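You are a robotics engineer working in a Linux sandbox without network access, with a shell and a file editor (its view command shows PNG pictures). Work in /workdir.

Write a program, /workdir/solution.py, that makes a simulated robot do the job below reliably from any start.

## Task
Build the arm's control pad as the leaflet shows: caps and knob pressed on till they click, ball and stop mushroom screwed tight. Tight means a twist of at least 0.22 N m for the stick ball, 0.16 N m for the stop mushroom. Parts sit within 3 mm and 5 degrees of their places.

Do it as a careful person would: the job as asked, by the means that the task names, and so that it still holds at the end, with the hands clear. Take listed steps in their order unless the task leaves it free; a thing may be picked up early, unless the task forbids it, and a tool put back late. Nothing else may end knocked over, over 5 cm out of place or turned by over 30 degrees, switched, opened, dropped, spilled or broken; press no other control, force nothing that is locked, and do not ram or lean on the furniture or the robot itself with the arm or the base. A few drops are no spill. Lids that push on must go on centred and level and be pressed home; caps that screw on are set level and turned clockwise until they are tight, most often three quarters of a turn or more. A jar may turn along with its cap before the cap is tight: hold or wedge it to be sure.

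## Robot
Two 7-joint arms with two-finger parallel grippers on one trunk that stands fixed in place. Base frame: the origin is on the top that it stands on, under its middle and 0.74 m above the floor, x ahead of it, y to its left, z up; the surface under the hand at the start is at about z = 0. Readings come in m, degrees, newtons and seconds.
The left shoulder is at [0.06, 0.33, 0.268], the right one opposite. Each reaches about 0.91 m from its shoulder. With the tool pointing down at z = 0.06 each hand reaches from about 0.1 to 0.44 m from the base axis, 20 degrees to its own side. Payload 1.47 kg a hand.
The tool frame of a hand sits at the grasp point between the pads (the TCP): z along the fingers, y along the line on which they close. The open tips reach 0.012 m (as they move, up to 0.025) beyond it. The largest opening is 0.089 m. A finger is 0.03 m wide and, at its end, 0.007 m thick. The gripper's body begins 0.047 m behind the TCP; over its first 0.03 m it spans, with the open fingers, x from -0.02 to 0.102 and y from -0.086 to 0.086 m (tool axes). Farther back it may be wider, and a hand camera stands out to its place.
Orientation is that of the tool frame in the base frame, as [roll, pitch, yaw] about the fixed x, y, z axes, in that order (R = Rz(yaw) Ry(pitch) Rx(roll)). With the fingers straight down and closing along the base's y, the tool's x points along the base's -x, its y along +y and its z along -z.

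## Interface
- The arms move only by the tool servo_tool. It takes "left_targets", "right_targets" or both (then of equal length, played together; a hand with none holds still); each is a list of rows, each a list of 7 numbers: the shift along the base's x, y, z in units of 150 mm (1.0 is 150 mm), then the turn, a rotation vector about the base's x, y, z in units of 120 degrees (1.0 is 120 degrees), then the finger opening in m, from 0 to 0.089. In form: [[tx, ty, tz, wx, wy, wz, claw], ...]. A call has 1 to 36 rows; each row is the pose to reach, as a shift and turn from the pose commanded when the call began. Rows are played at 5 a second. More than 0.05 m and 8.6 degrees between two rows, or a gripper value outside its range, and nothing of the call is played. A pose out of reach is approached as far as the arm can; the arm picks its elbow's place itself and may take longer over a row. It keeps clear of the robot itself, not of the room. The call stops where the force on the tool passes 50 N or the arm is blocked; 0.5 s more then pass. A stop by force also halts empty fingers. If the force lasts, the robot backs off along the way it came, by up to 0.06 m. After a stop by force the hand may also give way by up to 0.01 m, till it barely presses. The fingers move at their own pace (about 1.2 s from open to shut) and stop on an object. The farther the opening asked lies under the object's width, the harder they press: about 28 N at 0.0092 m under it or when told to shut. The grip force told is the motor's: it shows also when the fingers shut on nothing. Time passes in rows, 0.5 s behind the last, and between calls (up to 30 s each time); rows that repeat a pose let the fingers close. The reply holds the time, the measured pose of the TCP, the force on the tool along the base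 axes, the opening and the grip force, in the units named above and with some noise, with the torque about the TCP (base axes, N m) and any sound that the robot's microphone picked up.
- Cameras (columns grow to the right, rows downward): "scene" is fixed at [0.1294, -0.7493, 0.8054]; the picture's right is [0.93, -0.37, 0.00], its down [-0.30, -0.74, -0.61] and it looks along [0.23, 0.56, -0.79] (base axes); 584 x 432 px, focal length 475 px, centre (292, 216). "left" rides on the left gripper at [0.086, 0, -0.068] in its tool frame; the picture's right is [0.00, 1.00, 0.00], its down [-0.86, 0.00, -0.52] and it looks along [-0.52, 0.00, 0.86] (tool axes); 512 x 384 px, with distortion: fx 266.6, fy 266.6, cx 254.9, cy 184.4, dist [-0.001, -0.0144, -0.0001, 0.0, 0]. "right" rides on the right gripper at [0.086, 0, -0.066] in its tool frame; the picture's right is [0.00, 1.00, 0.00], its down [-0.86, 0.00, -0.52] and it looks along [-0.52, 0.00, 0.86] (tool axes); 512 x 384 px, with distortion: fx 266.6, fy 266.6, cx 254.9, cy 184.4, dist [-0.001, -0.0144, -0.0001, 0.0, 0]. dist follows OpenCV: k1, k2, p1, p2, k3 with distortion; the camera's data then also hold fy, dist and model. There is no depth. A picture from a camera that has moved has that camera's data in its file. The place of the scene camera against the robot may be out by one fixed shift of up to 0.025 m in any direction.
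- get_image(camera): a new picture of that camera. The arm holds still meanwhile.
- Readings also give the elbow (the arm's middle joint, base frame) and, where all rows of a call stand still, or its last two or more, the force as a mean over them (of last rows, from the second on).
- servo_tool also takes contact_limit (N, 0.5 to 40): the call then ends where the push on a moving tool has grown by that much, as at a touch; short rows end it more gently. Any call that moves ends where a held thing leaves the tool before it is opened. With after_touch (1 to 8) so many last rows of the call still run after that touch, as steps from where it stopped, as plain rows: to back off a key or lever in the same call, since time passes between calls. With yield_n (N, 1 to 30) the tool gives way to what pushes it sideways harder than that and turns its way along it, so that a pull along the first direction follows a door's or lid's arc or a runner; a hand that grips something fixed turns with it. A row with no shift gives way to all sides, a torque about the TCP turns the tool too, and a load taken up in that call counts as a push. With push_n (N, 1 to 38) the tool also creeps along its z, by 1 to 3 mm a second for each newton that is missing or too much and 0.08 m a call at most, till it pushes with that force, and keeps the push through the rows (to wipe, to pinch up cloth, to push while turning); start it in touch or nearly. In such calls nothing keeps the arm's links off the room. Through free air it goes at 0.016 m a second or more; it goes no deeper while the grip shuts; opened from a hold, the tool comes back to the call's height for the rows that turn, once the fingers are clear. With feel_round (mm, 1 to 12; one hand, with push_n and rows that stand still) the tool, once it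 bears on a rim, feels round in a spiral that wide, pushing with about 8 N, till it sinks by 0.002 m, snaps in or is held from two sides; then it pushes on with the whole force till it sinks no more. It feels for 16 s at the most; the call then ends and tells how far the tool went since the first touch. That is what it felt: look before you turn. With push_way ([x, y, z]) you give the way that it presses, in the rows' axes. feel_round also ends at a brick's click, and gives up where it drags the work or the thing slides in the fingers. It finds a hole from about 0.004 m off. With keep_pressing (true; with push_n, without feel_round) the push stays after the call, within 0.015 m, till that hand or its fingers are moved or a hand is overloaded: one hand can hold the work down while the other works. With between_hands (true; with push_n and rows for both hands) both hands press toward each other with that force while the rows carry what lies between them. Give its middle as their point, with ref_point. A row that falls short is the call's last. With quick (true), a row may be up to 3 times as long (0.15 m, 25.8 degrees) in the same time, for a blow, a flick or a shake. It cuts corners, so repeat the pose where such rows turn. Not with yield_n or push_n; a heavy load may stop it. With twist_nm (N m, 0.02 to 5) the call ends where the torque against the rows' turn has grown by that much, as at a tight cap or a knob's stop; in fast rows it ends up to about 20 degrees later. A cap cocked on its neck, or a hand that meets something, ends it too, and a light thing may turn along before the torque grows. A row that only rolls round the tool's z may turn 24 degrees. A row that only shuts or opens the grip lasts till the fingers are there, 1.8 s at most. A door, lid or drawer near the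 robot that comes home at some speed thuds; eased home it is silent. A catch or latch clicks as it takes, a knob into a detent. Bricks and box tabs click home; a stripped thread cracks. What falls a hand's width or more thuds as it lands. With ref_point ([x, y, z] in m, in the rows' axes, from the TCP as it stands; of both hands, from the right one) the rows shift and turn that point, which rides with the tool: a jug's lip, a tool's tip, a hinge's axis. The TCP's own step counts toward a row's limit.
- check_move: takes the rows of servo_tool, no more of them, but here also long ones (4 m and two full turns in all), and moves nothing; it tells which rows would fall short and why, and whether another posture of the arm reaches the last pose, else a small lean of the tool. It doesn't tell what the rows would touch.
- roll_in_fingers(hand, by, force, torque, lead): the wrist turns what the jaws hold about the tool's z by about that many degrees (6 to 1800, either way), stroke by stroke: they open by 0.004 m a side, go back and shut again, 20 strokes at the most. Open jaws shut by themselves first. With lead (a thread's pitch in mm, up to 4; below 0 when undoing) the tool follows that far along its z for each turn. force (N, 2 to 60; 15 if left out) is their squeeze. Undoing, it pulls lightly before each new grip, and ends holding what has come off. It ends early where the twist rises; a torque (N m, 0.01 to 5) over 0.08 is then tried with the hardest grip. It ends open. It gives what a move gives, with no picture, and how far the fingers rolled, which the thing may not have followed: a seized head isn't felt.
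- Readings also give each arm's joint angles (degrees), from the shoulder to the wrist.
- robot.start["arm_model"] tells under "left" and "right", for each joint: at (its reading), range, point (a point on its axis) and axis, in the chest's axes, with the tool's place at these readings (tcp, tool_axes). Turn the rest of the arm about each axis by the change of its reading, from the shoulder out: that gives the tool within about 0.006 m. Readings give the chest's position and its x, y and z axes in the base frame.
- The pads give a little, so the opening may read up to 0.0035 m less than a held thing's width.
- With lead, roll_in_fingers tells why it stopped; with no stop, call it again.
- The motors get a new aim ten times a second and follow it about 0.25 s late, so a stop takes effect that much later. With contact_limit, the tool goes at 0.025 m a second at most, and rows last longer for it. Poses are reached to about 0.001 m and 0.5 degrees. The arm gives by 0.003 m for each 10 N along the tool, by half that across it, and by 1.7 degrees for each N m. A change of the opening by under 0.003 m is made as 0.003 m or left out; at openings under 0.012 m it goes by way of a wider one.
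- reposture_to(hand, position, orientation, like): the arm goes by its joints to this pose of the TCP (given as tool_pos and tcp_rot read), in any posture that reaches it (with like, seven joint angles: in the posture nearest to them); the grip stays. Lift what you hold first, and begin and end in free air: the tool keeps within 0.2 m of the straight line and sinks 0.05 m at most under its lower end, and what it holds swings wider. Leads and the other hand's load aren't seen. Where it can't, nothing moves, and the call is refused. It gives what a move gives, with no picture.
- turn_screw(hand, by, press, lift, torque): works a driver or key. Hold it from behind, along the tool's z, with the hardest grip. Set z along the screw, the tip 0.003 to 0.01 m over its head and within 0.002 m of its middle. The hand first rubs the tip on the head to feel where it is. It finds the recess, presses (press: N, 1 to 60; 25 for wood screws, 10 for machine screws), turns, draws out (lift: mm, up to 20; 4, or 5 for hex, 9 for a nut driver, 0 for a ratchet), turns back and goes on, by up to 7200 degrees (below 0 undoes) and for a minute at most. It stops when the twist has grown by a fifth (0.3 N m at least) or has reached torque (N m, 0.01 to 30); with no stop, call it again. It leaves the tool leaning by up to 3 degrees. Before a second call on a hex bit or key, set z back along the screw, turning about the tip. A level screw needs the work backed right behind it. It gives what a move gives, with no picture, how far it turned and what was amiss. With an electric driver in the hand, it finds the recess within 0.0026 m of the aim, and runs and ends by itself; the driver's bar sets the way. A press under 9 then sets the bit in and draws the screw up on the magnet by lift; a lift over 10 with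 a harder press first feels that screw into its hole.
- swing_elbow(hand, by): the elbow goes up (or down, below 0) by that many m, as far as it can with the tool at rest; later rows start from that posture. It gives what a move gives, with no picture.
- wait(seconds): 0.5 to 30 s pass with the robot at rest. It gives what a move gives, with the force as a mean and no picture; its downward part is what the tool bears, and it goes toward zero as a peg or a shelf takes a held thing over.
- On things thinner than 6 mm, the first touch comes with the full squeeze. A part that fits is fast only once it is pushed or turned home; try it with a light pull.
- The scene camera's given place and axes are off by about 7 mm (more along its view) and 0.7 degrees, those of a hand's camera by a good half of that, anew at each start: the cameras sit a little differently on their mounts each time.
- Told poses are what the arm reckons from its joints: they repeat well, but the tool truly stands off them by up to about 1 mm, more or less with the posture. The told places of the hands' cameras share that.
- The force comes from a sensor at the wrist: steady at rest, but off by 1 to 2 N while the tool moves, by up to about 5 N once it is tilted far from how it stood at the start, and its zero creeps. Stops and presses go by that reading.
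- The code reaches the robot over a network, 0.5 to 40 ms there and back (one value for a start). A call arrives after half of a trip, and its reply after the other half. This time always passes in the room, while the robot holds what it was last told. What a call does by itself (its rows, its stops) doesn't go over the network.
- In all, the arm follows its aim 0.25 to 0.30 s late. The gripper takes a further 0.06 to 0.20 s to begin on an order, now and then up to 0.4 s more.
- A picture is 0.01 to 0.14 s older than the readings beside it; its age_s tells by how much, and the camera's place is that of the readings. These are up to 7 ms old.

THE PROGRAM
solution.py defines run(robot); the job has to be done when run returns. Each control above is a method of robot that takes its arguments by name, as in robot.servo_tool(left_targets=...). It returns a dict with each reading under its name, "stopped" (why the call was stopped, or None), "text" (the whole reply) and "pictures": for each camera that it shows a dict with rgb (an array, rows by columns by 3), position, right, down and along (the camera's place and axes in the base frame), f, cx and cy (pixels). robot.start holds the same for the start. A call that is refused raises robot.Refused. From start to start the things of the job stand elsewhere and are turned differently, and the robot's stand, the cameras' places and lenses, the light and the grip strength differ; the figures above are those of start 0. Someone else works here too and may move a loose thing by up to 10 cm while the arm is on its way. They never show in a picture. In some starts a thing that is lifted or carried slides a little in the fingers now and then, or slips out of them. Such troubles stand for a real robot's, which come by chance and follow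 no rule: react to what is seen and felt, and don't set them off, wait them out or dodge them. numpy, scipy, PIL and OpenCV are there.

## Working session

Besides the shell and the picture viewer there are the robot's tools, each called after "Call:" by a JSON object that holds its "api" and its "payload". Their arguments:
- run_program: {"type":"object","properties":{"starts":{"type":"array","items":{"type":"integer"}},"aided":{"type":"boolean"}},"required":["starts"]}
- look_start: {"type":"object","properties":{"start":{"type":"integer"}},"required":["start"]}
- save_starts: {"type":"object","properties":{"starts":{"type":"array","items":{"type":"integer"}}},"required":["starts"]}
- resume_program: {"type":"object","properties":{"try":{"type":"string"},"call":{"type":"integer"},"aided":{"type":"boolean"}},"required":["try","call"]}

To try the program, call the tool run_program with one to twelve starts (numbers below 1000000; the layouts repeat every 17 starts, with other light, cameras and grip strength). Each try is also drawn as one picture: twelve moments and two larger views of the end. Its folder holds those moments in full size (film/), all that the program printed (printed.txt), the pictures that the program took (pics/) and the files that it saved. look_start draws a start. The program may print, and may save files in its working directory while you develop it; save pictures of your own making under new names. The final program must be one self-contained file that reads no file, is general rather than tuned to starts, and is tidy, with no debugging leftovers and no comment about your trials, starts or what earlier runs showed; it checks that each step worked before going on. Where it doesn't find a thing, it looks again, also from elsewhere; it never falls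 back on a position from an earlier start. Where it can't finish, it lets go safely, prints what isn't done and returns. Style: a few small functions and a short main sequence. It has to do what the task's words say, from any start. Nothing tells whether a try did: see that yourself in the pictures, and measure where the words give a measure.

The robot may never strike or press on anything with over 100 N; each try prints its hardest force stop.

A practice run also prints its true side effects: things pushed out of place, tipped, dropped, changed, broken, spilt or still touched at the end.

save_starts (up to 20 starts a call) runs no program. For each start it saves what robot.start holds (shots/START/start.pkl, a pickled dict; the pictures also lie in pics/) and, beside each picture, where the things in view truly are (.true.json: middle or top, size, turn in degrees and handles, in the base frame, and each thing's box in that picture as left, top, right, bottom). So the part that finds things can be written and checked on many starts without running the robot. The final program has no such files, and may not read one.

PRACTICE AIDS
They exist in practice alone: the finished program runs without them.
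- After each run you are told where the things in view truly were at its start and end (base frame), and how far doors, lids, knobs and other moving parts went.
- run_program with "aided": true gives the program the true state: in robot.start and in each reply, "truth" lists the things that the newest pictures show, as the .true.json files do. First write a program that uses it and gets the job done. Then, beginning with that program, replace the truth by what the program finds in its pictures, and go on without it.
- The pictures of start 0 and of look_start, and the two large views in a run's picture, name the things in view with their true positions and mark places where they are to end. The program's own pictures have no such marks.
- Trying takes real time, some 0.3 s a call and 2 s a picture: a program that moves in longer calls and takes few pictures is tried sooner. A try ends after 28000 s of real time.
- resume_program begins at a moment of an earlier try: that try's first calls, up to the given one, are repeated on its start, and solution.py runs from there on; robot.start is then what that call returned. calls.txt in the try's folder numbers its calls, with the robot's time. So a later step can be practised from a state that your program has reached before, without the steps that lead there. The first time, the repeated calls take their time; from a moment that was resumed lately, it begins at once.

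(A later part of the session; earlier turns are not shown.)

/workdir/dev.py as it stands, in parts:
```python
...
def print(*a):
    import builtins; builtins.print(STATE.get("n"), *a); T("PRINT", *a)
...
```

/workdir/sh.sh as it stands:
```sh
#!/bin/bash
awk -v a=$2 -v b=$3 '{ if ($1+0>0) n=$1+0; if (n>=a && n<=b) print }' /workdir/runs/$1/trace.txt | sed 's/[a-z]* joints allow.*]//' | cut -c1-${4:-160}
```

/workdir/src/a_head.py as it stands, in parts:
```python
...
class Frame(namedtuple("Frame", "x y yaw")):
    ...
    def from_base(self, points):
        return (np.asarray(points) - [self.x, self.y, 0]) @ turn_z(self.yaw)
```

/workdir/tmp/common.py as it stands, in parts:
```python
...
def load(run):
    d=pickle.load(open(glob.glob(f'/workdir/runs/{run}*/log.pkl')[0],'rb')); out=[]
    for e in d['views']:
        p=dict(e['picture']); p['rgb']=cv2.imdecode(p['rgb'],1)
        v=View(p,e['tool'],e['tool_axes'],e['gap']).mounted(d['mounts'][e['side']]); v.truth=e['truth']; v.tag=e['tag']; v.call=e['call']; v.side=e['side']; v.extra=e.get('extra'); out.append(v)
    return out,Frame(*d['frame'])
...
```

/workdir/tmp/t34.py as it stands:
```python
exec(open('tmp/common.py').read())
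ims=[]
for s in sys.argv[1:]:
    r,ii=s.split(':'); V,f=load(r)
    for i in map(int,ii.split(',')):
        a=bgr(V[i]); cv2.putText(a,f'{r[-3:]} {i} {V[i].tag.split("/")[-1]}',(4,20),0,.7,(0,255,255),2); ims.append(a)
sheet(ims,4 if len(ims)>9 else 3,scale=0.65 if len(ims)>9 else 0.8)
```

Call:
{"api": "run_program", "payload": {"starts": [229,237,241,249,248,255,242,243,244,245,251,252], "aided": true}}

```text
start 229: the program ran to its end; ended at 788 s after 485 calls; force stops 0; side effects: none; picture: runs/039_start229/film.png
truly, at the start (base frame, m): pad console middle [0.354, -0.201, 0.04], turned -91.0 degrees; button ring middle [0.083, -0.246, 0.006], turned 40.0 degrees; button ring middle [0.315, 0.055, 0.006], turned -5.0 degrees; button ring middle [0.444, 0.158, 0.006], turned -86.0 degrees; button ring middle [0.484, -0.029, 0.006], turned -127.0 degrees; button ring middle [0.478, 0.098, 0.006], turned -84.0 degrees; dust disc middle [0.145, 0.038, 0.006], turned -83.0 degrees; stick sleeve middle [0.52, -0.397, 0.011], turned 91.0 degrees; stop collar middle [0.496, -0.222, 0.006], turned 1.0 degrees; button cap middle [0.101, -0.1, 0.01], turned 124.0 degrees; button cap middle [0.432, -0.598, 0.01], turned -153.0 degrees; button cap middle [0.083, 0.052, 0.01], turned 88.0 degrees; button cap middle [0.198, -0.38, 0.01], turned 80.0 degrees; button cap middle [0.223, -0.104, 0.01], turned -3.0 degrees; stick ball middle [0.393, -0.438, 0.016], turned -107.0 degrees; stop mushroom middle [0.291, -0.528, 0.014], turned -178.0 degrees
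truly, at the end (base frame, m): pad console middle [0.354, -0.201, 0.04], turned -91.0 degrees; button ring middle [0.317, -0.301, 0.042], turned 55.0 degrees; button ring middle [0.376, -0.251, 0.042], turned 28.0 degrees; button ring middle [0.318, -0.25, 0.042], turned -47.0 degrees; button ring middle [0.377, -0.201, 0.042], turned -82.0 degrees; button ring middle [0.318, -0.2, 0.042], turned -43.0 degrees; dust disc middle [0.333, -0.116, 0.042], turned 118.0 degrees; stick sleeve middle [0.333, -0.116, 0.059], turned 27.0 degrees; stop collar middle [0.39, -0.313, 0.042], turned 37.0 degrees; button cap middle [0.318, -0.2, 0.055], turned 144.0 degrees; button cap middle [0.318, -0.25, 0.055], turned -27.0 degrees; button cap middle [0.317, -0.3, 0.055], turned 91.0 degrees; button cap middle [0.376, -0.201, 0.055], turned -170.0 degrees; button cap middle [0.376, -0.251, 0.055], turned 52.0 degrees; stick ball middle [0.333, -0.116, 0.085], turned 139.0 degrees; stop mushroom middle [0.389, -0.313, 0.063], turned -41.0 degrees
484 The control pad is built.
485 {'get_image': [86.0, 110.0], 'reposture_to': [87.0, 195.0], 'servo_tool': [309.0, 586.0], 'roll_in_fingers': [3.0, 291.0]} cpu 63 pictures 85 real 1264 sim 788

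start 237: the program ran to its end; ended at 840 s after 504 calls; force stops 0; side effects: none; picture: runs/039_start237/film.png
truly, at the start (base frame, m): pad console middle [0.292, -0.063, 0.04], turned -46.0 degrees; button ring middle [0.536, -0.096, 0.006], turned 50.0 degrees; button ring middle [0.215, -0.187, 0.006], turned -85.0 degrees; button ring middle [0.167, -0.269, 0.006], turned 33.0 degrees; button ring middle [-0.092, 0.132, 0.006], turned 51.0 degrees; dust disc middle [0.24, 0.185, 0.006], turned 42.0 degrees; stop collar middle [0.47, -0.23, 0.006], turned -120.0 degrees; button cap middle [0.058, 0.077, 0.01], turned 18.0 degrees; button cap middle [0.331, -0.29, 0.01], turned 110.0 degrees; button cap middle [0.362, 0.042, 0.01], turned 124.0 degrees; button cap middle [0.483, -0.141, 0.01], turned 117.0 degrees; button cap middle [0.161, -0.146, 0.01], turned 119.0 degrees; stick ball middle [0.451, -0.026, 0.016], turned -53.0 degrees; stop mushroom middle [0.046, -0.173, 0.014], turned 16.0 degrees; speed knob middle [0.133, 0.062, 0.01], turned -91.0 degrees; leaflet middle [0.519, 0.142, 0.133], turned -46.0 degrees
truly, at the end (base frame, m): pad console middle [0.292, -0.064, 0.04], turned -46.0 degrees; button ring middle [0.301, -0.124, 0.042], turned -173.0 degrees; button ring middle [0.308, -0.048, 0.042], turned -134.0 degrees; button ring middle [0.266, -0.088, 0.042], turned 137.0 degrees; button ring middle [0.335, -0.16, 0.042], turned 77.0 degrees; dust disc middle [0.218, -0.017, 0.042], turned -85.0 degrees; stick sleeve middle [0.217, -0.017, 0.059], turned -59.0 degrees; stop collar middle [0.395, -0.12, 0.042], turned -1.0 degrees; button cap middle [0.266, -0.088, 0.055], turned 62.0 degrees; button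 cap middle [0.301, -0.125, 0.055], turned -122.0 degrees; button cap middle [0.335, -0.161, 0.055], turned -152.0 degrees; button cap middle [0.308, -0.048, 0.055], turned -84.0 degrees; stick ball middle [0.218, -0.017, 0.085], turned -144.0 degrees; speed knob middle [0.287, 0.017, 0.05], turned 144.0 degrees; leaflet middle [0.519, 0.142, 0.133], turned -46.0 degrees
261 Trying again: the amber cap is not where it was seen.
503 The control pad is built.
504 {'get_image': [90.0, 122.0], 'reposture_to': [83.0, 238.0], 'servo_tool': [328.0, 703.0], 'roll_in_fingers': [3.0, 331.0]} cpu 77 pictures 89 real 1492 sim 840

start 241: the program ran to its end; ended at 816 s after 498 calls; force stops 0; side effects: none; picture: runs/039_start241/film.png
truly, at the start (base frame, m): pad console middle [0.356, -0.3, 0.04], turned -90.0 degrees; button ring middle [0.42, -0.484, 0.006], turned -52.0 degrees; button ring middle [0.5, -0.289, 0.006], turned -138.0 degrees; button ring middle [0.369, -0.104, 0.006], turned -122.0 degrees; button ring middle [0.476, -0.129, 0.006], turned -88.0 degrees; button ring middle [0.445, 0.007, 0.006], turned -85.0 degrees; dust disc middle [0.341, 0.148, 0.006], turned -129.0 degrees; stick sleeve middle [0.246, -0.032, 0.011], turned 9.0 degrees; stop collar middle [0.206, -0.618, 0.006], turned -59.0 degrees; button cap middle [0.162, -0.194, 0.01], turned 61.0 degrees; button cap middle [0.309, -0.057, 0.01], turned 148.0 degrees; button cap middle [0.384, -0.58, 0.01], turned -152.0 degrees; button cap middle [0.579, 0.012, 0.01], turned -65.0 degrees; stick ball middle [0.235, -0.499, 0.016], turned 21.0 degrees; stop mushroom middle [0.177, -0.267, 0.014], turned -163.0 degrees; speed knob middle [0.443, -0.07, 0.01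], turned -71.0 degrees
truly, at the end (base frame, m): pad console middle [0.355, -0.3, 0.04], turned -90.0 degrees; button ring middle [0.319, -0.349, 0.042], turned 122.0 degrees; button ring middle [0.319, -0.299, 0.042], turned 158.0 degrees; button ring middle [0.378, -0.299, 0.042], turned -108.0 degrees; button ring middle [0.377, -0.35, 0.042], turned -65.0 degrees; button ring middle [0.319, -0.399, 0.042], turned -36.0 degrees; dust disc middle [0.334, -0.215, 0.042], turned 81.0 degrees; stick sleeve middle [0.334, -0.214, 0.059], turned -139.0 degrees; stop collar middle [0.391, -0.412, 0.042], turned 95.0 degrees; button cap middle [0.319, -0.3, 0.055], turned 98.0 degrees; button cap middle [0.319, -0.35, 0.055], turned 112.0 degrees; button cap middle [0.319, -0.4, 0.055], turned -161.0 degrees; button cap middle [0.377, -0.3, 0.055], turned -24.0 degrees; button cap middle [0.377, -0.35, 0.055], turned -48.0 degrees; stick ball middle [0.334, -0.215, 0.085], turned 172.0 degrees; stop mushroom middle [0.391, -0.412, 0.063], turned -99.0 degrees
497 The control pad is built.
498 {'get_image': [92.0, 113.0], 'reposture_to': [105.0, 231.0], 'servo_tool': [298.0, 535.0], 'roll_in_fingers': [3.0, 290.0]} cpu 68 pictures 91 real 1255 sim 816

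start 249: the program ran to its end; ended at 754 s after 466 calls; force stops 0; side effects: none; picture: runs/039_start249/film.png
truly, at the start (base frame, m): pad console middle [0.346, -0.211, 0.04], turned -92.0 degrees; button ring middle [0.495, -0.293, 0.006], turned 97.0 degrees; button ring middle [0.321, -0.016, 0.006], turned -155.0 degrees; button ring middle [0.479, -0.079, 0.006], turned 163.0 degrees; button ring middle [0.194, -0.15, 0.006], turned 78.0 degrees; button ring middle [0.372, 0.082, 0.006], turned -14.0 degrees; dust disc middle [0.314, 0.161, 0.006], turned -114.0 degrees; button cap middle [0.177, 0.125, 0.01], turned -83.0 degrees; button cap middle [0.065, -0.249, 0.01], turned 172.0 degrees; button cap middle [0.578, -0.426, 0.01], turned 162.0 degrees; button cap middle [0.223, 0.025, 0.01], turned -176.0 degrees; stick ball middle [0.318, -0.466, 0.016], turned 88.0 degrees; stop mushroom middle [0.436, -0.423, 0.014], turned -127.0 degrees; speed knob middle [0.148, -0.094, 0.01], turned 156.0 degrees; leaflet middle [0.651, -0.16, 0.133], turned -84.0 degrees; power bank middle [0.67, -0.72, 0.008], turned -76.0 degrees
truly, at the end (base frame, m): pad console middle [0.346, -0.211, 0.04], turned -92.0 degrees; button ring middle [0.366, -0.261, 0.042], turned -150.0 degrees; button ring middle [0.31, -0.21, 0.042], turned -137.0 degrees; button ring middle [0.368, -0.212, 0.042], turned 101.0 degrees; button ring middle [0.308, -0.259, 0.042], turned 112.0 degrees; button ring middle [0.307, -0.309, 0.042], turned 12.0 degrees; dust disc middle [0.328, -0.125, 0.042], turned 92.0 degrees; stop collar middle [0.378, -0.324, 0.042], turned -138.0 degrees; button cap middle [0.31, -0.21, 0.055], turned -71.0 degrees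; button cap middle [0.308, -0.26, 0.055], turned 145.0 degrees; button cap middle [0.306, -0.31, 0.055], turned 163.0 degrees; button cap middle [0.368, -0.212, 0.055], turned 0.0 degrees; button cap middle [0.366, -0.262, 0.055], turned -154.0 degrees; stick ball middle [0.327, -0.125, 0.085], turned -4.0 degrees; stop mushroom middle [0.378, -0.324, 0.063], turned -21.0 degrees; speed knob middle [0.4, -0.151, 0.05], turned -6.0 degrees
211 Trying again: the amber cap is not where it was seen.
465 The control pad is built.
466 {'get_image': [82.0, 111.0], 'reposture_to': [81.0, 202.0], 'servo_tool': [300.0, 606.0], 'roll_in_fingers': [3.0, 288.0]} cpu 61 pictures 81 real 1283 sim 754

start 248: the program ran to its end; ended at 817 s after 508 calls; force stops 0; side effects: none; picture: runs/039_start248/film.png
truly, at the start (base frame, m): pad console middle [0.354, -0.229, 0.04], turned -93.0 degrees; button ring middle [0.583, -0.489, 0.006], turned 68.0 degrees; button ring middle [0.513, -0.13, 0.006], turned -49.0 degrees; button ring middle [0.474, 0.062, 0.006], turned 144.0 degrees; button ring middle [0.503, -0.325, 0.006], turned -10.0 degrees; button ring middle [0.312, -0.012, 0.006], turned -68.0 degrees; dust disc middle [0.06, -0.091, 0.006], turned -84.0 degrees; stick sleeve middle [0.48, -0.438, 0.011], turned -159.0 degrees; button cap middle [0.225, -0.194, 0.01], turned 97.0 degrees; button cap middle [0.23, -0.493, 0.01], turned 29.0 degrees; button cap middle [0.145, -0.283, 0.01], turned 35.0 degrees; button cap middle [0.174, -0.196, 0.01], turned 165.0 degrees; button cap middle [0.169, -0.085, 0.01], turned 135.0 degrees; stick ball middle [0.407, -0.452, 0.016], turned 74.0 degrees; stop mushroom middle [0.317, -0.445,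 0.014], turned 3.0 degrees; speed knob middle [0.556, 0.114, 0.01], turned 133.0 degrees
truly, at the end (base frame, m): pad console middle [0.354, -0.229, 0.04], turned -93.0 degrees; button ring middle [0.316, -0.276, 0.042], turned -108.0 degrees; button ring middle [0.376, -0.229, 0.042], turned -6.0 degrees; button ring middle [0.313, -0.326, 0.042], turned -171.0 degrees; button ring middle [0.318, -0.226, 0.042], turned 27.0 degrees; button ring middle [0.373, -0.28, 0.042], turned -32.0 degrees; dust disc middle [0.337, -0.143, 0.042], turned -115.0 degrees; stick sleeve middle [0.337, -0.143, 0.059], turned 123.0 degrees; button cap middle [0.318, -0.227, 0.055], turned 44.0 degrees; button cap middle [0.376, -0.23, 0.055], turned -157.0 degrees; stick ball middle [0.337, -0.142, 0.085], turned -22.0 degrees; speed knob middle [0.409, -0.17, 0.05], turned -2.0 degrees; leaflet middle [0.664, -0.224, 0.133], turned -94.0 degrees
227 Trying again: the amber cap has moved in the fingers.
507 The control pad is built.
508 {'get_image': [94.0, 121.0], 'reposture_to': [98.0, 246.0], 'servo_tool': [313.0, 661.0], 'roll_in_fingers': [3.0, 326.0]} cpu 69 pictures 93 real 1439 sim 817

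start 255: the program ran to its end; ended at 773 s after 462 calls; force stops 0; side effects: none; picture: runs/039_start255/film.png
truly, at the start (base frame, m): pad console middle [0.352, -0.195, 0.04], turned -87.0 degrees; button ring middle [0.253, -0.518, 0.006], turned 93.0 degrees; button ring middle [0.171, -0.308, 0.006], turned -104.0 degrees; button ring middle [0.15, -0.053, 0.006], turned -10.0 degrees; button ring middle [0.5, -0.157, 0.006], turned 84.0 degrees; button ring middle [0.479, -0.086, 0.006], turned -145.0 degrees; dust disc middle [0.507, 0.049, 0.006], turned 91.0 degrees; stick sleeve middle [0.211, -0.049, 0.011], turned 83.0 degrees; stop collar middle [0.427, -0.411, 0.006], turned -138.0 degrees; button cap middle [0.233, 0.052, 0.01], turned 47.0 degrees; button cap middle [0.17, -0.468, 0.01], turned -93.0 degrees; button cap middle [0.227, -0.259, 0.01], turned -99.0 degrees; button cap middle [0.485, -0.309, 0.01], turned 145.0 degrees; button cap middle [0.311, 0.167, 0.01], turned -78.0 degrees; stick ball middle [0.456, -0.498, 0.016], turned -130.0 degrees; stop mushroom middle [0.254, -0.422, 0.014], turned -144.0 degrees
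truly, at the end (base frame, m): pad console middle [0.352, -0.195, 0.04], turned -87.0 degrees; button ring middle [0.321, -0.297, 0.042], turned -131.0 degrees; button ring middle [0.318, -0.247, 0.042], turned -64.0 degrees; button ring middle [0.316, -0.197, 0.042], turned 108.0 degrees; button ring middle [0.376, -0.244, 0.042], turned 126.0 degrees; button ring middle [0.374, -0.194, 0.042], turned -72.0 degrees; dust disc middle [0.326, -0.112, 0.042], turned -35.0 degrees; stick sleeve middle [0.326, -0.112, 0.059], turned -51.0 degrees; stop collar middle [0.393, -0.305, 0.042], turned -34.0 degrees; button cap middle [0.316, -0.197, 0.055], turned 75.0 degrees; button cap middle [0.318, -0.247, 0.055], turned 50.0 degrees; button cap middle [0.321, -0.297, 0.055], turned -29.0 degrees; button cap middle [0.374, -0.194, 0.055], turned -145.0 degrees; button cap middle [0.376, -0.244, 0.055], turned -49.0 degrees; stick ball middle [0.326, -0.112, 0.085], turned 138.0 degrees; stop mushroom middle [0.394, -0.305, 0.063], turned -20.0 degrees
83 Trying again: the ring is not where it was seen.
86 Trying again: the ring is not where it was seen.
111 Trying again: something is in the way beside the ring.
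461 The control pad is built.
462 {'get_image': [84.0, 109.0], 'reposture_to': [76.0, 176.0], 'servo_tool': [299.0, 566.0], 'roll_in_fingers': [3.0, 307.0]} cpu 64 pictures 83 real 1242 sim 773

start 242: the program ran to its end; ended at 758 s after 461 calls; force stops 0; side effects: none; picture: runs/039_start242/film.png
truly, at the start (base frame, m): pad console middle [0.352, -0.212, 0.04], turned -97.0 degrees; button ring middle [0.187, -0.252, 0.006], turned -13.0 degrees; button ring middle [0.161, 0.135, 0.006], turned 166.0 degrees; button ring middle [0.349, 0.156, 0.006], turned 14.0 degrees; button ring middle [0.118, -0.082, 0.006], turned 53.0 degrees; button ring middle [0.35, -0.006, 0.006], turned 31.0 degrees; dust disc middle [0.221, -0.001, 0.006], turned 85.0 degrees; stick sleeve middle [0.273, -0.408, 0.011], turned 8.0 degrees; stop collar middle [0.252, -0.546, 0.006], turned 17.0 degrees; button cap middle [0.184, -0.152, 0.01], turned 74.0 degrees; button cap middle [0.553, -0.478, 0.01], turned 68.0 degrees; button cap middle [0.497, -0.132, 0.01], turned -82.0 degrees; button cap middle [0.484, -0.184, 0.01], turned 157.0 degrees; button cap middle [0.508, 0.005, 0.01], turned 59.0 degrees; stick ball middle [0.49, -0.464, 0.016], turned 87.0 degrees; stop mushroom middle [0.431, -0.455, 0.014], turned 90.0 degrees
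truly, at the end (base frame, m): pad console middle [0.352, -0.211, 0.04], turned -97.0 degrees; button ring middle [0.317, -0.207, 0.042], turned -111.0 degrees; button ring middle [0.31, -0.256, 0.042], turned 171.0 degrees; button ring middle [0.304, -0.306, 0.042], turned 38.0 degrees; button ring middle [0.368, -0.264, 0.042], turned 49.0 degrees; button ring middle [0.374, -0.214, 0.042], turned 66.0 degrees; dust disc middle [0.341, -0.124, 0.042], turned -75.0 degrees; stick sleeve middle [0.341, -0.125, 0.059], turned -66.0 degrees; stop collar middle [0.374, -0.327, 0.042], turned 148.0 degrees; button cap middle [0.316, -0.207, 0.055], turned 102.0 degrees; button cap middle [0.31, -0.257, 0.055], turned 178.0 degrees; button cap middle [0.304, -0.306, 0.055], turned -23.0 degrees; button cap middle [0.374, -0.214, 0.055], turned -149.0 degrees; button cap middle [0.368, -0.264, 0.055], turned 105.0 degrees; stick ball middle [0.341, -0.124, 0.085], turned -19.0 degrees; stop mushroom middle [0.374, -0.327, 0.063], turned -167.0 degrees
111 Trying again: the ring is not where it was seen.
460 The control pad is built.
461 {'get_image': [85.0, 107.0], 'reposture_to': [85.0, 191.0], 'servo_tool': [288.0, 541.0], 'roll_in_fingers': [3.0, 310.0]} cpu 63 pictures 84 real 1222 sim 758

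start 243: the program ran to its end; ended at 832 s after 501 calls; force stops 0; side effects: none; picture: runs/039_start243/film.png
truly, at the start (base frame, m): pad console middle [0.316, 0.163, 0.04], turned -134.0 degrees; button ring middle [0.358, 0.014, 0.006], turned -178.0 degrees; button ring middle [0.173, 0.303, 0.006], turned -51.0 degrees; button ring middle [0.516, 0.464, 0.006], turned 114.0 degrees; button ring middle [0.475, 0.133, 0.006], turned -3.0 degrees; dust disc middle [0.281, 0.397, 0.006], turned 60.0 degrees; stick sleeve middle [0.175, -0.083, 0.011], turned -137.0 degrees; stop collar middle [0.097, 0.166, 0.006], turned 140.0 degrees; button cap middle [0.24, 0.276, 0.01], turned -70.0 degrees; button cap middle [0.185, 0.204, 0.01], turned 62.0 degrees; button cap middle [0.125, 0.032, 0.01], turned 170.0 degrees; button cap middle [0.068, 0.081, 0.01], turned 166.0 degrees; button cap middle [0.532, 0.283, 0.01], turned -61.0 degrees; stick ball middle [0.222, -0.06, 0.016], turned -146.0 degrees; stop mushroom middle [0.304, -0.053, 0.014], turned -34.0 degrees; speed knob middle [0.525, 0.349, 0.01], turned -79.0 degrees
truly, at the end (base frame, m): pad console middle [0.316, 0.163, 0.04], turned -134.0 degrees; button ring middle [0.291, 0.189, 0.042], turned 9.0 degrees; button ring middle [0.332, 0.148, 0.042], turned 59.0 degrees; dust disc middle [0.36, 0.24, 0.042], turned -91.0 degrees; stick sleeve middle [0.36, 0.24, 0.059], turned -118.0 degrees; stop collar middle [0.263, 0.059, 0.042], turned -97.0 degrees; button cap middle [0.29, 0.189, 0.055], turned -8.0 degrees; button cap middle [0.22, 0.117, 0.055], turned -157.0 degrees; button cap middle [0.331, 0.148, 0.055], turned 149.0 degrees; stick ball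 middle [0.36, 0.239, 0.085], turned 122.0 degrees; stop mushroom middle [0.263, 0.058, 0.063], turned -136.0 degrees; speed knob middle [0.396, 0.171, 0.05], turned 144.0 degrees; leaflet middle [0.549, -0.025, 0.133], turned -140.0 degrees
500 The control pad is built.
501 {'get_image': [91.0, 128.0], 'reposture_to': [94.0, 252.0], 'servo_tool': [313.0, 643.0], 'roll_in_fingers': [3.0, 308.0]} cpu 72 pictures 90 real 1417 sim 832

start 244: the program ran to its end; ended at 761 s after 472 calls; force stops 0; side effects: none; picture: runs/039_start244/film.png
truly, at the start (base frame, m): pad console middle [0.348, 0.111, 0.04], turned -135.0 degrees; button ring middle [0.145, -0.081, 0.006], turned 152.0 degrees; button ring middle [0.497, 0.444, 0.006], turned 77.0 degrees; button ring middle [0.413, 0.466, 0.006], turned -122.0 degrees; button ring middle [0.464, 0.297, 0.006], turned -25.0 degrees; button ring middle [0.65, 0.243, 0.006], turned -31.0 degrees; dust disc middle [0.533, 0.213, 0.006], turned 39.0 degrees; stick sleeve middle [0.124, 0.105, 0.011], turned -83.0 degrees; stop collar middle [0.192, -0.03, 0.006], turned -43.0 degrees; button cap middle [0.294, 0.234, 0.01], turned 93.0 degrees; button cap middle [0.174, -0.189, 0.01], turned 142.0 degrees; button cap middle [0.209, 0.207, 0.01], turned 52.0 degrees; button cap middle [0.377, -0.042, 0.01], turned 56.0 degrees; button cap middle [0.505, 0.089, 0.01], turned 114.0 degrees; stick ball middle [0.113, 0.022, 0.016], turned 148.0 degrees; stop mushroom middle [0.039, -0.146, 0.014], turned 109.0 degrees
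truly, at the end (base frame, m): pad console middle [0.348, 0.111, 0.04], turned -135.0 degrees; button ring middle [0.287, 0.101, 0.042], turned -56.0 degrees; button ring middle [0.329, 0.06, 0.042], turned 108.0 degrees; button ring middle [0.364, 0.096, 0.042], turned -98.0 degrees; button ring middle [0.322, 0.137, 0.042], turned 25.0 degrees; button ring middle [0.251, 0.066, 0.042], turned 23.0 degrees; dust disc middle [0.391, 0.187, 0.042], turned -104.0 degrees; stick sleeve middle [0.391, 0.187, 0.059], turned -142.0 degrees; stop collar middle [0.294, 0.007, 0.042], turned 113.0 degrees; button cap middle [0.322, 0.137, 0.055], turned 20.0 degrees; button cap middle [0.287, 0.101, 0.055], turned -94.0 degrees; button cap middle [0.252, 0.065, 0.055], turned 136.0 degrees; button cap middle [0.363, 0.096, 0.055], turned -179.0 degrees; button cap middle [0.328, 0.06, 0.055], turned 178.0 degrees; stick ball middle [0.392, 0.187, 0.085], turned -55.0 degrees; stop mushroom middle [0.294, 0.006, 0.063], turned -109.0 degrees
120 Trying again: the ring is not where it was seen.
471 The control pad is built.
472 {'get_image': [87.0, 110.0], 'reposture_to': [80.0, 201.0], 'servo_tool': [302.0, 595.0], 'roll_in_fingers': [3.0, 317.0]} cpu 67 pictures 86 real 1313 sim 761

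start 245: the program ran to its end; ended at 907 s after 573 calls; force stops 0; side effects: none; picture: runs/039_start245/film.png
truly, at the start (base frame, m): pad console middle [0.34, -0.221, 0.04], turned -88.0 degrees; button ring middle [0.552, -0.514, 0.006], turned 4.0 degrees; button ring middle [0.153, 0.077, 0.006], turned 173.0 degrees; button ring middle [0.173, -0.216, 0.006], turned 14.0 degrees; button ring middle [0.276, 0.054, 0.006], turned -101.0 degrees; button ring middle [0.481, -0.062, 0.006], turned -179.0 degrees; dust disc middle [0.287, 0.134, 0.006], turned 52.0 degrees; stop collar middle [0.206, -0.394, 0.006], turned -59.0 degrees; button cap middle [0.211, -0.153, 0.01], turned 29.0 degrees; button cap middle [0.374, -0.569, 0.01], turned -64.0 degrees; button cap middle [0.497, -0.236, 0.01], turned 138.0 degrees; button cap middle [0.313, -0.571, 0.01], turned 102.0 degrees; button cap middle [0.45, 0.021, 0.01], turned 13.0 degrees; stick ball middle [0.29, -0.432, 0.016], turned 83.0 degrees; stop mushroom middle [0.484, -0.382, 0.014], turned 64.0 degrees; speed knob middle [0.498, -0.118, 0.01], turned -42.0 degrees
truly, at the end (base frame, m): pad console middle [0.34, -0.221, 0.04], turned -88.0 degrees; button ring middle [0.307, -0.322, 0.042], turned 110.0 degrees; button ring middle [0.306, -0.272, 0.042], turned -162.0 degrees; button ring middle [0.363, -0.271, 0.042], turned 78.0 degrees; button ring middle [0.362, -0.22, 0.042], turned -141.0 degrees; button ring middle [0.304, -0.222, 0.042], turned -98.0 degrees; dust disc middle [0.316, -0.137, 0.042], turned -100.0 degrees; stick sleeve middle [0.316, -0.138, 0.059], turned -123.0 degrees; stop collar middle [0.38, -0.332, 0.042], turned 58.0 degrees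; button cap middle [0.304, -0.222, 0.055], turned -48.0 degrees; button cap middle [0.305, -0.272, 0.055], turned 65.0 degrees; button cap middle [0.307, -0.322, 0.055], turned 137.0 degrees; button cap middle [0.362, -0.221, 0.055], turned -124.0 degrees; button cap middle [0.363, -0.271, 0.055], turned 63.0 degrees; stick ball middle [0.316, -0.137, 0.085], turned 15.0 degrees; stop mushroom middle [0.379, -0.332, 0.063], turned -163.0 degrees
26 Trying again: the ring is not where it was seen.
29 Trying again: the ring is not where it was seen.
69 Trying again: the ring has moved in the fingers.
79 Trying again: something is in the way beside the ring.
132 Trying again: the ring has moved in the fingers.
248 Trying again: the white cap does not go onto the HOME post.
257 !! sits_on failed ('white cap', 'HOME')
572 The control pad is built.
573 {'get_image': [100.0, 129.0], 'reposture_to': [105.0, 283.0], 'servo_tool': [365.0, 774.0], 'roll_in_fingers': [3.0, 336.0]} cpu 76 pictures 99 real 1621 sim 908

start 251: the program ran to its end; ended at 936 s after 576 calls; force stops 0; side effects: none; picture: runs/039_start251/film.png
truly, at the start (base frame, m): pad console middle [0.309, 0.176, 0.04], turned -136.0 degrees; button ring middle [0.237, -0.109, 0.006], turned 80.0 degrees; button ring middle [0.221, 0.381, 0.006], turned 123.0 degrees; button ring middle [0.672, 0.25, 0.006], turned -154.0 degrees; button ring middle [0.264, 0.329, 0.006], turned -126.0 degrees; button ring middle [0.428, 0.345, 0.006], turned -39.0 degrees; dust disc middle [0.327, 0.396, 0.006], turned -14.0 degrees; stick sleeve middle [0.334, -0.01, 0.011], turned 55.0 degrees; stop collar middle [0.411, 0.028, 0.006], turned 133.0 degrees; button cap middle [0.52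, 0.312, 0.01], turned 34.0 degrees; button cap middle [0.289, -0.053, 0.01], turned 29.0 degrees; button cap middle [0.244, 0.443, 0.01], turned -109.0 degrees; button cap middle [0.11, -0.022, 0.01], turned 165.0 degrees; button cap middle [0.513, 0.126, 0.01], turned -35.0 degrees; stick ball middle [0.077, 0.17, 0.016], turned -87.0 degrees; stop mushroom middle [0.159, 0.059, 0.014], turned 40.0 degrees
truly, at the end (base frame, m): pad console middle [0.309, 0.176, 0.04], turned -136.0 degrees; button ring middle [0.248, 0.168, 0.042], turned -168.0 degrees; button ring middle [0.284, 0.202, 0.042], turned 149.0 degrees; button ring middle [0.211, 0.133, 0.042], turned 167.0 degrees; button ring middle [0.324, 0.161, 0.042], turned 143.0 degrees; button ring middle [0.288, 0.125, 0.042], turned -7.0 degrees; dust disc middle [0.355, 0.251, 0.042], turned -121.0 degrees; stick sleeve middle [0.355, 0.25, 0.059], turned -29.0 degrees; stop collar middle [0.253, 0.072, 0.042], turned 67.0 degrees; button cap middle [0.284, 0.202, 0.055], turned 81.0 degrees; button cap middle [0.248, 0.168, 0.055], turned 162.0 degrees; button cap middle [0.212, 0.133, 0.055], turned -96.0 degrees; button cap middle [0.324, 0.16, 0.055], turned -70.0 degrees; button cap middle [0.288, 0.126, 0.055], turned -96.0 degrees; stick ball middle [0.355, 0.251, 0.085], turned -168.0 degrees; stop mushroom middle [0.253, 0.073, 0.063], turned 14.0 degrees
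28 Trying again: the fingers did not get down beside the ring.
45 Trying again: the ring is not where it was seen.
436 > ['heard: thud'] at [-153. -111.  112.]
436 Trying again: the dust disc is no longer in the fingers.
527 Trying again: the ball does not go onto the MOVE post.
536 !! sits_on failed ('ball', 'MOVE')
575 The control pad is built.
576 {'get_image': [102.0, 137.0], 'reposture_to': [117.0, 311.0], 'servo_tool': [354.0, 765.0], 'roll_in_fingers': [3.0, 344.0]} cpu 89 pictures 101 real 1663 sim 936

start 252: the program ran to its end; ended at 806 s after 486 calls; force stops 0; side effects: none; picture: runs/039_start252/film.png
truly, at the start (base frame, m): pad console middle [0.336, 0.093, 0.04], turned -135.0 degrees; button ring middle [0.171, -0.175, 0.006], turned -43.0 degrees; button ring middle [0.249, 0.284, 0.006], turned 149.0 degrees; button ring middle [0.448, 0.016, 0.006], turned 142.0 degrees; button ring middle [0.325, -0.108, 0.006], turned 136.0 degrees; button ring middle [0.545, 0.33, 0.006], turned 173.0 degrees; dust disc middle [0.589, 0.225, 0.006], turned -82.0 degrees; stick sleeve middle [0.19, -0.062, 0.011], turned -86.0 degrees; stop collar middle [0.276, -0.225, 0.006], turned 177.0 degrees; button cap middle [0.19, 0.179, 0.01], turned 26.0 degrees; button cap middle [0.12, -0.025, 0.01], turned 168.0 degrees; button cap middle [0.386, -0.022, 0.01], turned -61.0 degrees; button cap middle [0.084, -0.111, 0.01], turned -24.0 degrees; button cap middle [0.349, 0.296, 0.01], turned 46.0 degrees; stick ball middle [0.084, -0.216, 0.016], turned 69.0 degrees; speed knob middle [0.389, 0.363, 0.01], turned 58.0 degrees
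truly, at the end (base frame, m): pad console middle [0.336, 0.093, 0.04], turned -135.0 degrees; button ring middle [0.241, 0.048, 0.042], turned 80.0 degrees; button ring middle [0.311, 0.119, 0.042], turned -151.0 degrees; button ring middle [0.352, 0.078, 0.042], turned -83.0 degrees; button ring middle [0.316, 0.043, 0.042], turned -89.0 degrees; button ring middle [0.276, 0.084, 0.042], turned -142.0 degrees; dust disc middle [0.38, 0.169, 0.042], turned 159.0 degrees; stick sleeve middle [0.38, 0.169, 0.059], turned -149.0 degrees; stop collar middle [0.283, -0.011, 0.042], turned -64.0 degrees; button cap middle [0.311, 0.119, 0.055], turned 120.0 degrees; button cap middle [0.275, 0.083, 0.055], turned -117.0 degrees; button cap middle [0.24, 0.048, 0.055], turned 31.0 degrees; button cap middle [0.352, 0.078, 0.055], turned 109.0 degrees; button cap middle [0.317, 0.042, 0.055], turned 108.0 degrees; stick ball middle [0.38, 0.169, 0.085], turned -137.0 degrees; stop mushroom middle [0.283, -0.011, 0.063], turned -147.0 degrees
485 The control pad is built.
486 {'get_image': [87.0, 113.0], 'reposture_to': [80.0, 207.0], 'servo_tool': [316.0, 621.0], 'roll_in_fingers': [3.0, 299.0]} cpu 65 pictures 86 real 1326 sim 806
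```

```bash
cd /workdir; f(){ ./sh.sh "$@" | grep -v " J \[" | sed 's/head pan.*//; s/ tz [-0-9.]*//'; }; f 039_start245 226 264 125; echo; f 039_start251 24 29 170; echo; f 039_start251 505 540 125
```

```text
226 307 r fetch/take_any/take T [350.1 -41.   33.3] f [-0.3 -0.6  0.6] g 52.5 tilt 0.2 contact=5  
227 309 r take_any/take/grip T [350.1 -41.   33.2] f [-0.3 -0.5  0.4] g 28.7 tilt 0.2  
228 310 r take_any/take/lift F [349.3 -40.7 106.3] f [ 0.  -0.7  0.5] g 28.7 tilt 0.2  
229 312 r go_over F [180.   40.9 107. ] f [ 0.5 -0.3  0.5] g 28.7 tilt 0.1  
230 314 r go_over F [  0.   21.2 106.4] f [0.6 0.1 0.5] g 28.7 tilt 0.2  
231 LOOK 49 go_over
   FIT check_hold white cap shift(tool) [1.51 0.24 0.  ] in tool [ 1.48  0.24 33.2 ] tilt 0.0 share 0.94
232 316 r  F [ 1.  20.7 61.3] f [0.6 0.1 0.3] g 28.7 tilt 0.2  
233 317 r  F [ 0.  21.2 56. ] f [0.6 0.3 0.3] g 28.7 tilt 0.2  
234 318 r  F [-0.2 21.5 53.5] f [0.6 0.4 0.4] g 28.7 tilt 0.2  
235 319 r  F [-0.4 21.7 53. ] f [1.5 0.4 1.9] g 28.7 tilt 0.2  
236 320 r  F [-0.9 21.4 52.2] f [ 0.8 -1.7  6. ] g 28.7 tilt 0.1  
237 320 r  F [-1.  21.  51.9] f [2.6 0.3 3. ] g 28.7 tilt 0.2  
238 321 r  F [-1.2 20.6 49.9] f [1.7 0.4 0.6] g 28.7 tilt 0.2  
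239 322 r  F [-1.2 20.8 48.8] f [0.8 0.  1.7] g 28.7 tilt 0.2  
240 323 r  F [-1.4 21.1 48.7] f [ 0.4 -1.1  5.3] g 28.7 tilt 0.2  
241 324 r  F [-1.5 21.1 48.7] f [ 0.6 -1.1  5.4] g 28.7 tilt 0.2  
242 325 r  F [-1.5 21.1 48.7] f [ 1.  -1.1  5.5] g 28.7 tilt 0.2  
243 326 r  F [-1.7 21.  48.8] f [-0.   0.5  4.6] g 28.7 tilt 0.4  
244 327 r  F [-1.8 20.8 48.7] f [0.4 0.4 4.6] g 28.7 tilt 0.4  
245 328 r  F [-1.8 20.7 48.7] f [0.7 0.4 4.6] g 28.7 tilt 0.4  
246 329 r  F [-1.8 20.9 48.6] f [ 1.1 -1.2  7.2] g 28.7 tilt 0.3  
247 330 r  F [-1.8 20.8 48.6] f [-0.   0.5  4.7] g 28.7 tilt 0.4  
248 331 r  F [-1.9 20.7 48.6] f [0.3 0.2 4.8] g 28.7 tilt 0.4  
PRINT Trying again: the white cap does not go onto the HOME post.
249 332 r recover/lift F [ -1.1  19.2 104.1] f [0.8 0.2 0.2] g 28.7 tilt 0.1  
250 334 r recover/set_down F [-241.2    0.7  116. ] f [ 0.8 -0.1  0.4] g 28.7 tilt 0.2  
251 335 r recover/set_down F [-240.     1.2   37.4] f [0.6 0.  0.2] g 28.7 tilt 0.1  
252 337 r recover/set_down F [-240.5    1.5    5.5] f [ 0.7 -0.   0.3] g 28.7 tilt 0.3 contact=5  
253 339 r recover/set_down F [-240.4    1.6    2. ] f [ 0.7 -0.2  0.6] g 28.7 tilt 0.3 contact=2.5 row 6 (): touch by 
254 341 r set_down/let_go/grip T [-239.1    0.5   35.1] f [ 0.6 -0.1  0.3] g 46.1 tilt 0.3  
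255 343 r recover/set_down/lift T [-239.5   -0.2  139.7] f [0.8 0.2 0.5] g 46.1 tilt 0.3  
256 345 r sits_on/go_over T [  0.6  21.7 139.7] f [0.8 0.3 0.5] g 46.1 tilt 0.3  
257 LOOK 50 sits_on/go_over
   FIT sits_on white cap shift(tool) [-1.41 -2.4  -0.01] in tool [-1.51 -2.52 94.69] tilt 0.0 share 0.27
   RESULT sits_on False
PRINT !! sits_on failed ('white cap', 'HOME')
258 348 r fetch/take_any/hover T [-239.8    1.   139.3] f [ 0.7 -0.4  0.1] g 46.1 tilt 0.4  
259 350 r take_any/hover/grip T [-239.7    1.   140.5] f [ 0.7 -0.1  0.1] g 51.9 tilt 0.3  
260 LOOK 51 take_any/take/seen_again
261 352 r fetch/take_any/take T [-239.     0.1   69.5] f [ 0.9 -0.2  0.3] g 51.9 tilt 0.3  
262 LOOK 52 take_any/take/seen_again
263 354 r fetch/take_any/take T [-240.     0.1   34.3] f [ 1.  -0.2  0.1] g 51.9 tilt 0.2 contact=5  
264 356 r take_any/take/grip T [-240.1    0.1   34.4] f [ 0.8 -0.1  0.4] g 29.6 tilt 0.2  

24 41 l take_any/hover/grip T [ -63.1 -121.6  139.3] f [-0.1 -0.3 -0.7] g 56.1 tilt 10.2  
25 LOOK 9 take_any/take/seen_again
26 44 l fetch/take_any/take T [ -69.9 -131.4   65.7] f [-0.2  0.3 -0.5] g 56.1 tilt 10.1  
27 LOOK 10 take_any/take/seen_again
28 48 l fetch/take_any/take T [ -72.7 -136.9   33.2] f [ 0.  -0.1 -0.1] g 56.1 tilt 9.7 contact=5 row 10 (): touch by as much as was asked; the commanded pose now 
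PRINT Trying again: the fingers did not get down beside the ring.
29 49 l recover/lift T [ -64.8 -120.8  140.6] f [-0.2 -0.4 -0.8] g 56.1 tilt 9.7  

505 760 l fetch/take_any/take T [242.7  67.4  31.7] f [ 0.3  0.1 -0.4] g 56.8 tilt 0.2 contact=5  
506 762 l take_any/take/grip T [243.   67.5  32. ] f [0.5 0.2 0.3] g 34.3 tilt 0.2  
507 763 l take_any/take/lift F [242.8  68.  108.4] f [ 0.2 -0.2 -0.6] g 34.3 tilt 0.2  
508 766 l go_over F [-85.3 -22.3 107.9] f [ 0.1 -0.6 -0.4] g 34.3 tilt 0.2  
509 LOOK 95 go_over
   FIT check_hold ball shift(tool) [ 0.24  0.46 -0.  ] in tool [-0.    0.46 32.  ] tilt 0.0 share 1.0
510 767 l  F [-85.1 -23.4  89. ] f [ 0.1 -0.6 -0.6] g 34.3 tilt 0.2  
511 768 l  F [-84.3 -22.9  83.9] f [ 0.2 -0.6 -0.5] g 34.3 tilt 0.2  
512 769 l  F [-85.7 -23.1  81.7] f [ 0.2 -0.5 -0.5] g 34.3 tilt 0.2  
513 770 l  F [-85.5 -23.3  80.4] f [ 0.3 -0.5 -0.6] g 34.3 tilt 0.2  
514 771 l  F [-85.6 -23.   80.1] f [0.6 0.1 2.1] g 34.3 tilt 0.2  
515 772 l  F [-85.6 -23.   80.1] f [1.7 1.4 5.5] g 34.3 tilt 0.1  
516 773 l  F [-85.7 -22.9  80.1] f [ 0.8 -0.7  3.5] g 34.3 tilt 0.3  
517 774 l  F [-85.7 -22.9  80.1] f [ 0.8 -0.8  3.5] g 34.3 tilt 0.3  
518 775 l  F [-85.6 -22.8  80.1] f [-1.1  0.6  5.6] g 34.3 tilt 0.4  
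519 776 l  F [-85.6 -22.8  80.1] f [ 0.5 -0.9  3.5] g 34.3 tilt 0.3  
520 777 l  F [-85.7 -22.8  80.1] f [ 1.3 -0.1  5.7] g 34.3 tilt 0.3  
521 778 l  F [-85.5 -22.7  80.1] f [-1.3 -0.1  3.4] g 34.3 tilt 0.4  
522 778 l  F [-85.6 -22.6  80.1] f [1.1 0.1 5.9] g 34.3 tilt 0.3  
523 779 l  F [-85.6 -22.6  80.1] f [ 0.5 -0.9  3.8] g 34.3 tilt 0.3  
524 780 l  F [-85.6 -22.7  80.1] f [ 0.6 -0.7  3.5] g 34.3 tilt 0.3  
525 781 l  F [-85.6 -22.3  79.9] f [1.  0.1 6.2] g 34.3 tilt 0.3  
526 782 l  F [-85.7 -22.2  79.9] f [ 0.8 -0.   5.8] g 34.3 tilt 0.3  
527 783 l  F [-84.1 -24.1  77.7] f [ 0.2 -0.6 -1.3] g 34.3 tilt 0.1  
PRINT Trying again: the ball does not go onto the MOVE post.
528 784 l recover/lift F [-84.6 -24.  108.7] f [ 0.1 -0.3 -0.6] g 34.3 tilt 0.2  
529 788 l recover/set_down F [-239.8    0.1  115.3] f [ 0.3  0.4 -0.7] g 34.3 tilt 0.1  
530 789 l recover/set_down F [-239.2    0.8   35.6] f [ 0.3  0.2 -0.5] g 34.3 tilt 0.2  
531 791 l recover/set_down F [-239.5    1.     6.2] f [ 0.2  0.2 -0.7] g 34.3 tilt 0.2 contact=5  
532 793 l recover/set_down F [-239.8    1.1    0. ] f [0.3 0.3 0.1] g 34.3 tilt 0.2 contact=2.5 row 8 (): touch by a
533 795 l set_down/let_go/grip T [-240.     0.7   31.9] f [-0.   0.4 -0.4] g 50.7 tilt 0.2  
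534 796 l recover/set_down/lift T [-238.6    0.2  140. ] f [ 0.1  0.5 -0.4] g 50.7 tilt 0.2  
535 799 l sits_on/go_over T [-85.1 -22.6 140.4] f [-0.  -0.4 -0.3] g 50.7 tilt 0.2  
536 LOOK 96 sits_on/go_over
   FIT sits_on ball shift(tool) [-2.52 -2.08  0.01] in tool [-2.38 -1.6  71.41] tilt 0.0 share 0.13
   RESULT sits_on False
PRINT !! sits_on failed ('ball', 'MOVE')
537 802 l fetch/take_any/hover T [-239.5    1.5  140. ] f [-0.   0.4 -0.7] g 50.7 tilt 0.2  
538 804 l take_any/hover/grip T [-239.4    1.   139.9] f [ 0.1  0.5 -0.6] g 56.8 tilt 0.2  
539 LOOK 97 take_any/take/seen_again
540 806 l fetch/take_any/take T [-239.4   -0.2   67.8] f [ 0.2  0.4 -0.2] g 56.8 tilt 0.1  
```

```bash
cd /workdir; export OMP_NUM_THREADS=1; for r in 251 237 249 245; do echo $r; grep -B3 "not where it was seen\|in the way" runs/039_start$r/trace.txt | grep "LOOK\|PRINT" | cut -c1-60| tr '\n' ';'; echo; done; ./sh.sh 039_start251 30 48 100 | grep -v " J "
```

```text
251
45 LOOK 13 take_any/take/seen_again;PRINT Trying again: the ring is not where it was seen.;
237
259 LOOK 50 take_any/take/seen_again;261 LOOK 51 take_any/take/seen_again;PRINT Trying again: the amber cap is not where it was seen.;
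249
209 LOOK 41 take_any/take/seen_again;211 LOOK 42 take_any/take/seen_again;PRINT Trying again: the amber cap is not where it was seen.;
245
24 LOOK 9 take_any/take/seen_again;26 LOOK 10 take_any/take/seen_again;PRINT Trying again: the ring is not where it was seen.;29 LOOK 11 take_any/take/seen_again;PRINT Trying again: the ring is not where it was seen.;79 LOOK 17 take_any/take/seen_again;PRINT Trying again: something is in the way beside the ring.;
30 52 l fetch/take_any/hover T [-102.1 -205.6  139.6] f [ 0.1  0.1 -0.4] tz -0.01 g 56.1 tilt 9.9  
31 LOOK 11 take_any/take/seen_again
32 55 l fetch/take_any/take T [ -88.6 -209.2   65.8] f [ 0.1 -0.  -0.4] tz -0.01 g 56.1 tilt 10.2  
33 LOOK 12 take_any/take/seen_again
34 58 l fetch/take_any/take T [ -84.  -208.2   29.1] f [ 0.1 -0.  -0.4] tz 0.0 g 56.1 tilt 10.2 cont
35 60 l take_any/take/grip T [ -83.7 -208.2   29. ] f [ 0.2 -0.2  0.1] tz 0.01 g 33.7 tilt 10.2  
36 61 l take_any/take/lift F [ -98.4 -206.   111.1] f [-0.1 -0.1 -0.1] tz -0.01 g 33.7 tilt 10.0  
37 63 l fetch/set_down F [-259.9 -244.2  115. ] f [ 0.1 -0.2  0. ] tz 0.0 g 33.7 tilt 10.1  
38 64 l fetch/set_down F [-244.8 -240.7   36.4] f [-0.2 -0.1 -0.2] tz 0.0 g 33.7 tilt 9.8  
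39 66 l fetch/set_down F [-244.5 -240.7    6. ] f [ 0.2  0.4 -0.2] tz -0.02 g 33.7 tilt 9.9 contact=
40 69 l fetch/set_down F [-245.1 -240.9   -0.2] f [ 0.1 -0.1  0.2] tz -0.01 g 33.7 tilt 9.9 contact=
41 70 l set_down/let_go/grip T [-250.  -241.8   28.8] f [ 0.2 -0.2 -0.3] tz -0.01 g 49.6 tilt 9.9  
42 71 l fetch/set_down/lift T [-268.5 -245.9  139.6] f [-0.  -0.2 -0.4] tz 0.0 g 49.6 tilt 9.8  
43 73 l fetch/take_any/hover T [ -87.7 -121.7  139.8] f [ 0.2 -0.2 -0.1] tz 0.0 g 49.6 tilt 10.1  
44 74 l take_any/hover/grip T [ -88.1 -121.8  139.8] f [ 0.1 -0.3 -0.2] tz 0.01 g 55.8 tilt 10.1  
45 LOOK 13 take_any/take/seen_again
PRINT Trying again: the ring is not where it was seen.
46 79 l fetch/take_any/hover T [-119.5 -110.9  139.8] f [0.  0.  0.2] tz 0.01 g 55.8 tilt 0.2  
47 LOOK 14 take_any/take/seen_again
48 81 l fetch/take_any/take T [-119.7 -110.    62.8] f [ 0.1 -0.4  0.1] tz 0.0 g 55.8 tilt 0.3  
```

```bash
cd /workdir; export OMP_NUM_THREADS=1; python3 tmp/t34.py 039_start251:9,10,11,13 039_start237:50,51 039_start249:41,42 039_start245:9,10,11,17; python3 - <<'E'
exec(open('/workdir/tmp/common.py').read())
for r,ii in (('039_start251',(9,10,11,13)),('039_start245',(9,10,11,12))):
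  V,f=load(r)
  for i in ii: print(r[-3:],i,[(f.from_base(np.array(t['centre'])*1000).round().tolist()) for t in V[i].truth if 'ring' in t['name']])
E
```

```text
251 9 [[250.0, 153.0, 6.0], [-80.0, -210.0, 6.0], [-312.0, 198.0, 6.0], [-74.0, -143.0, 6.0], [-203.0, -40.0, 6.0]]
251 10 [[250.0, 153.0, 6.0], [-80.0, -210.0, 6.0], [-312.0, 198.0, 6.0], [-74.0, -143.0, 6.0], [-203.0, -40.0, 6.0]]
251 11 [[250.0, 153.0, 6.0], [-80.0, -210.0, 6.0], [-312.0, 198.0, 6.0], [-120.0, -111.0, 6.0], [-203.0, -40.0, 6.0]]
251 13 [[250.0, 153.0, 6.0], [-246.0, -241.0, 6.0], [-312.0, 198.0, 6.0], [-120.0, -111.0, 6.0], [-203.0, -40.0, 6.0]]
245 9 [[301.0, 199.0, 6.0], [-304.0, -178.0, 6.0], [-11.0, -169.0, 6.0], [-277.0, -56.0, 6.0], [-153.0, 145.0, 6.0]]
245 10 [[301.0, 199.0, 6.0], [-304.0, -178.0, 6.0], [35.0, -177.0, 6.0], [-277.0, -56.0, 6.0], [-153.0, 145.0, 6.0]]
245 11 [[301.0, 199.0, 6.0], [-304.0, -178.0, 6.0], [69.0, -184.0, 6.0], [-277.0, -56.0, 6.0], [-153.0, 145.0, 6.0]]
245 12 [[301.0, 199.0, 6.0], [-304.0, -178.0, 6.0], [69.0, -184.0, 6.0], [-277.0, -56.0, 6.0], [-153.0, 145.0, 6.0]]
```

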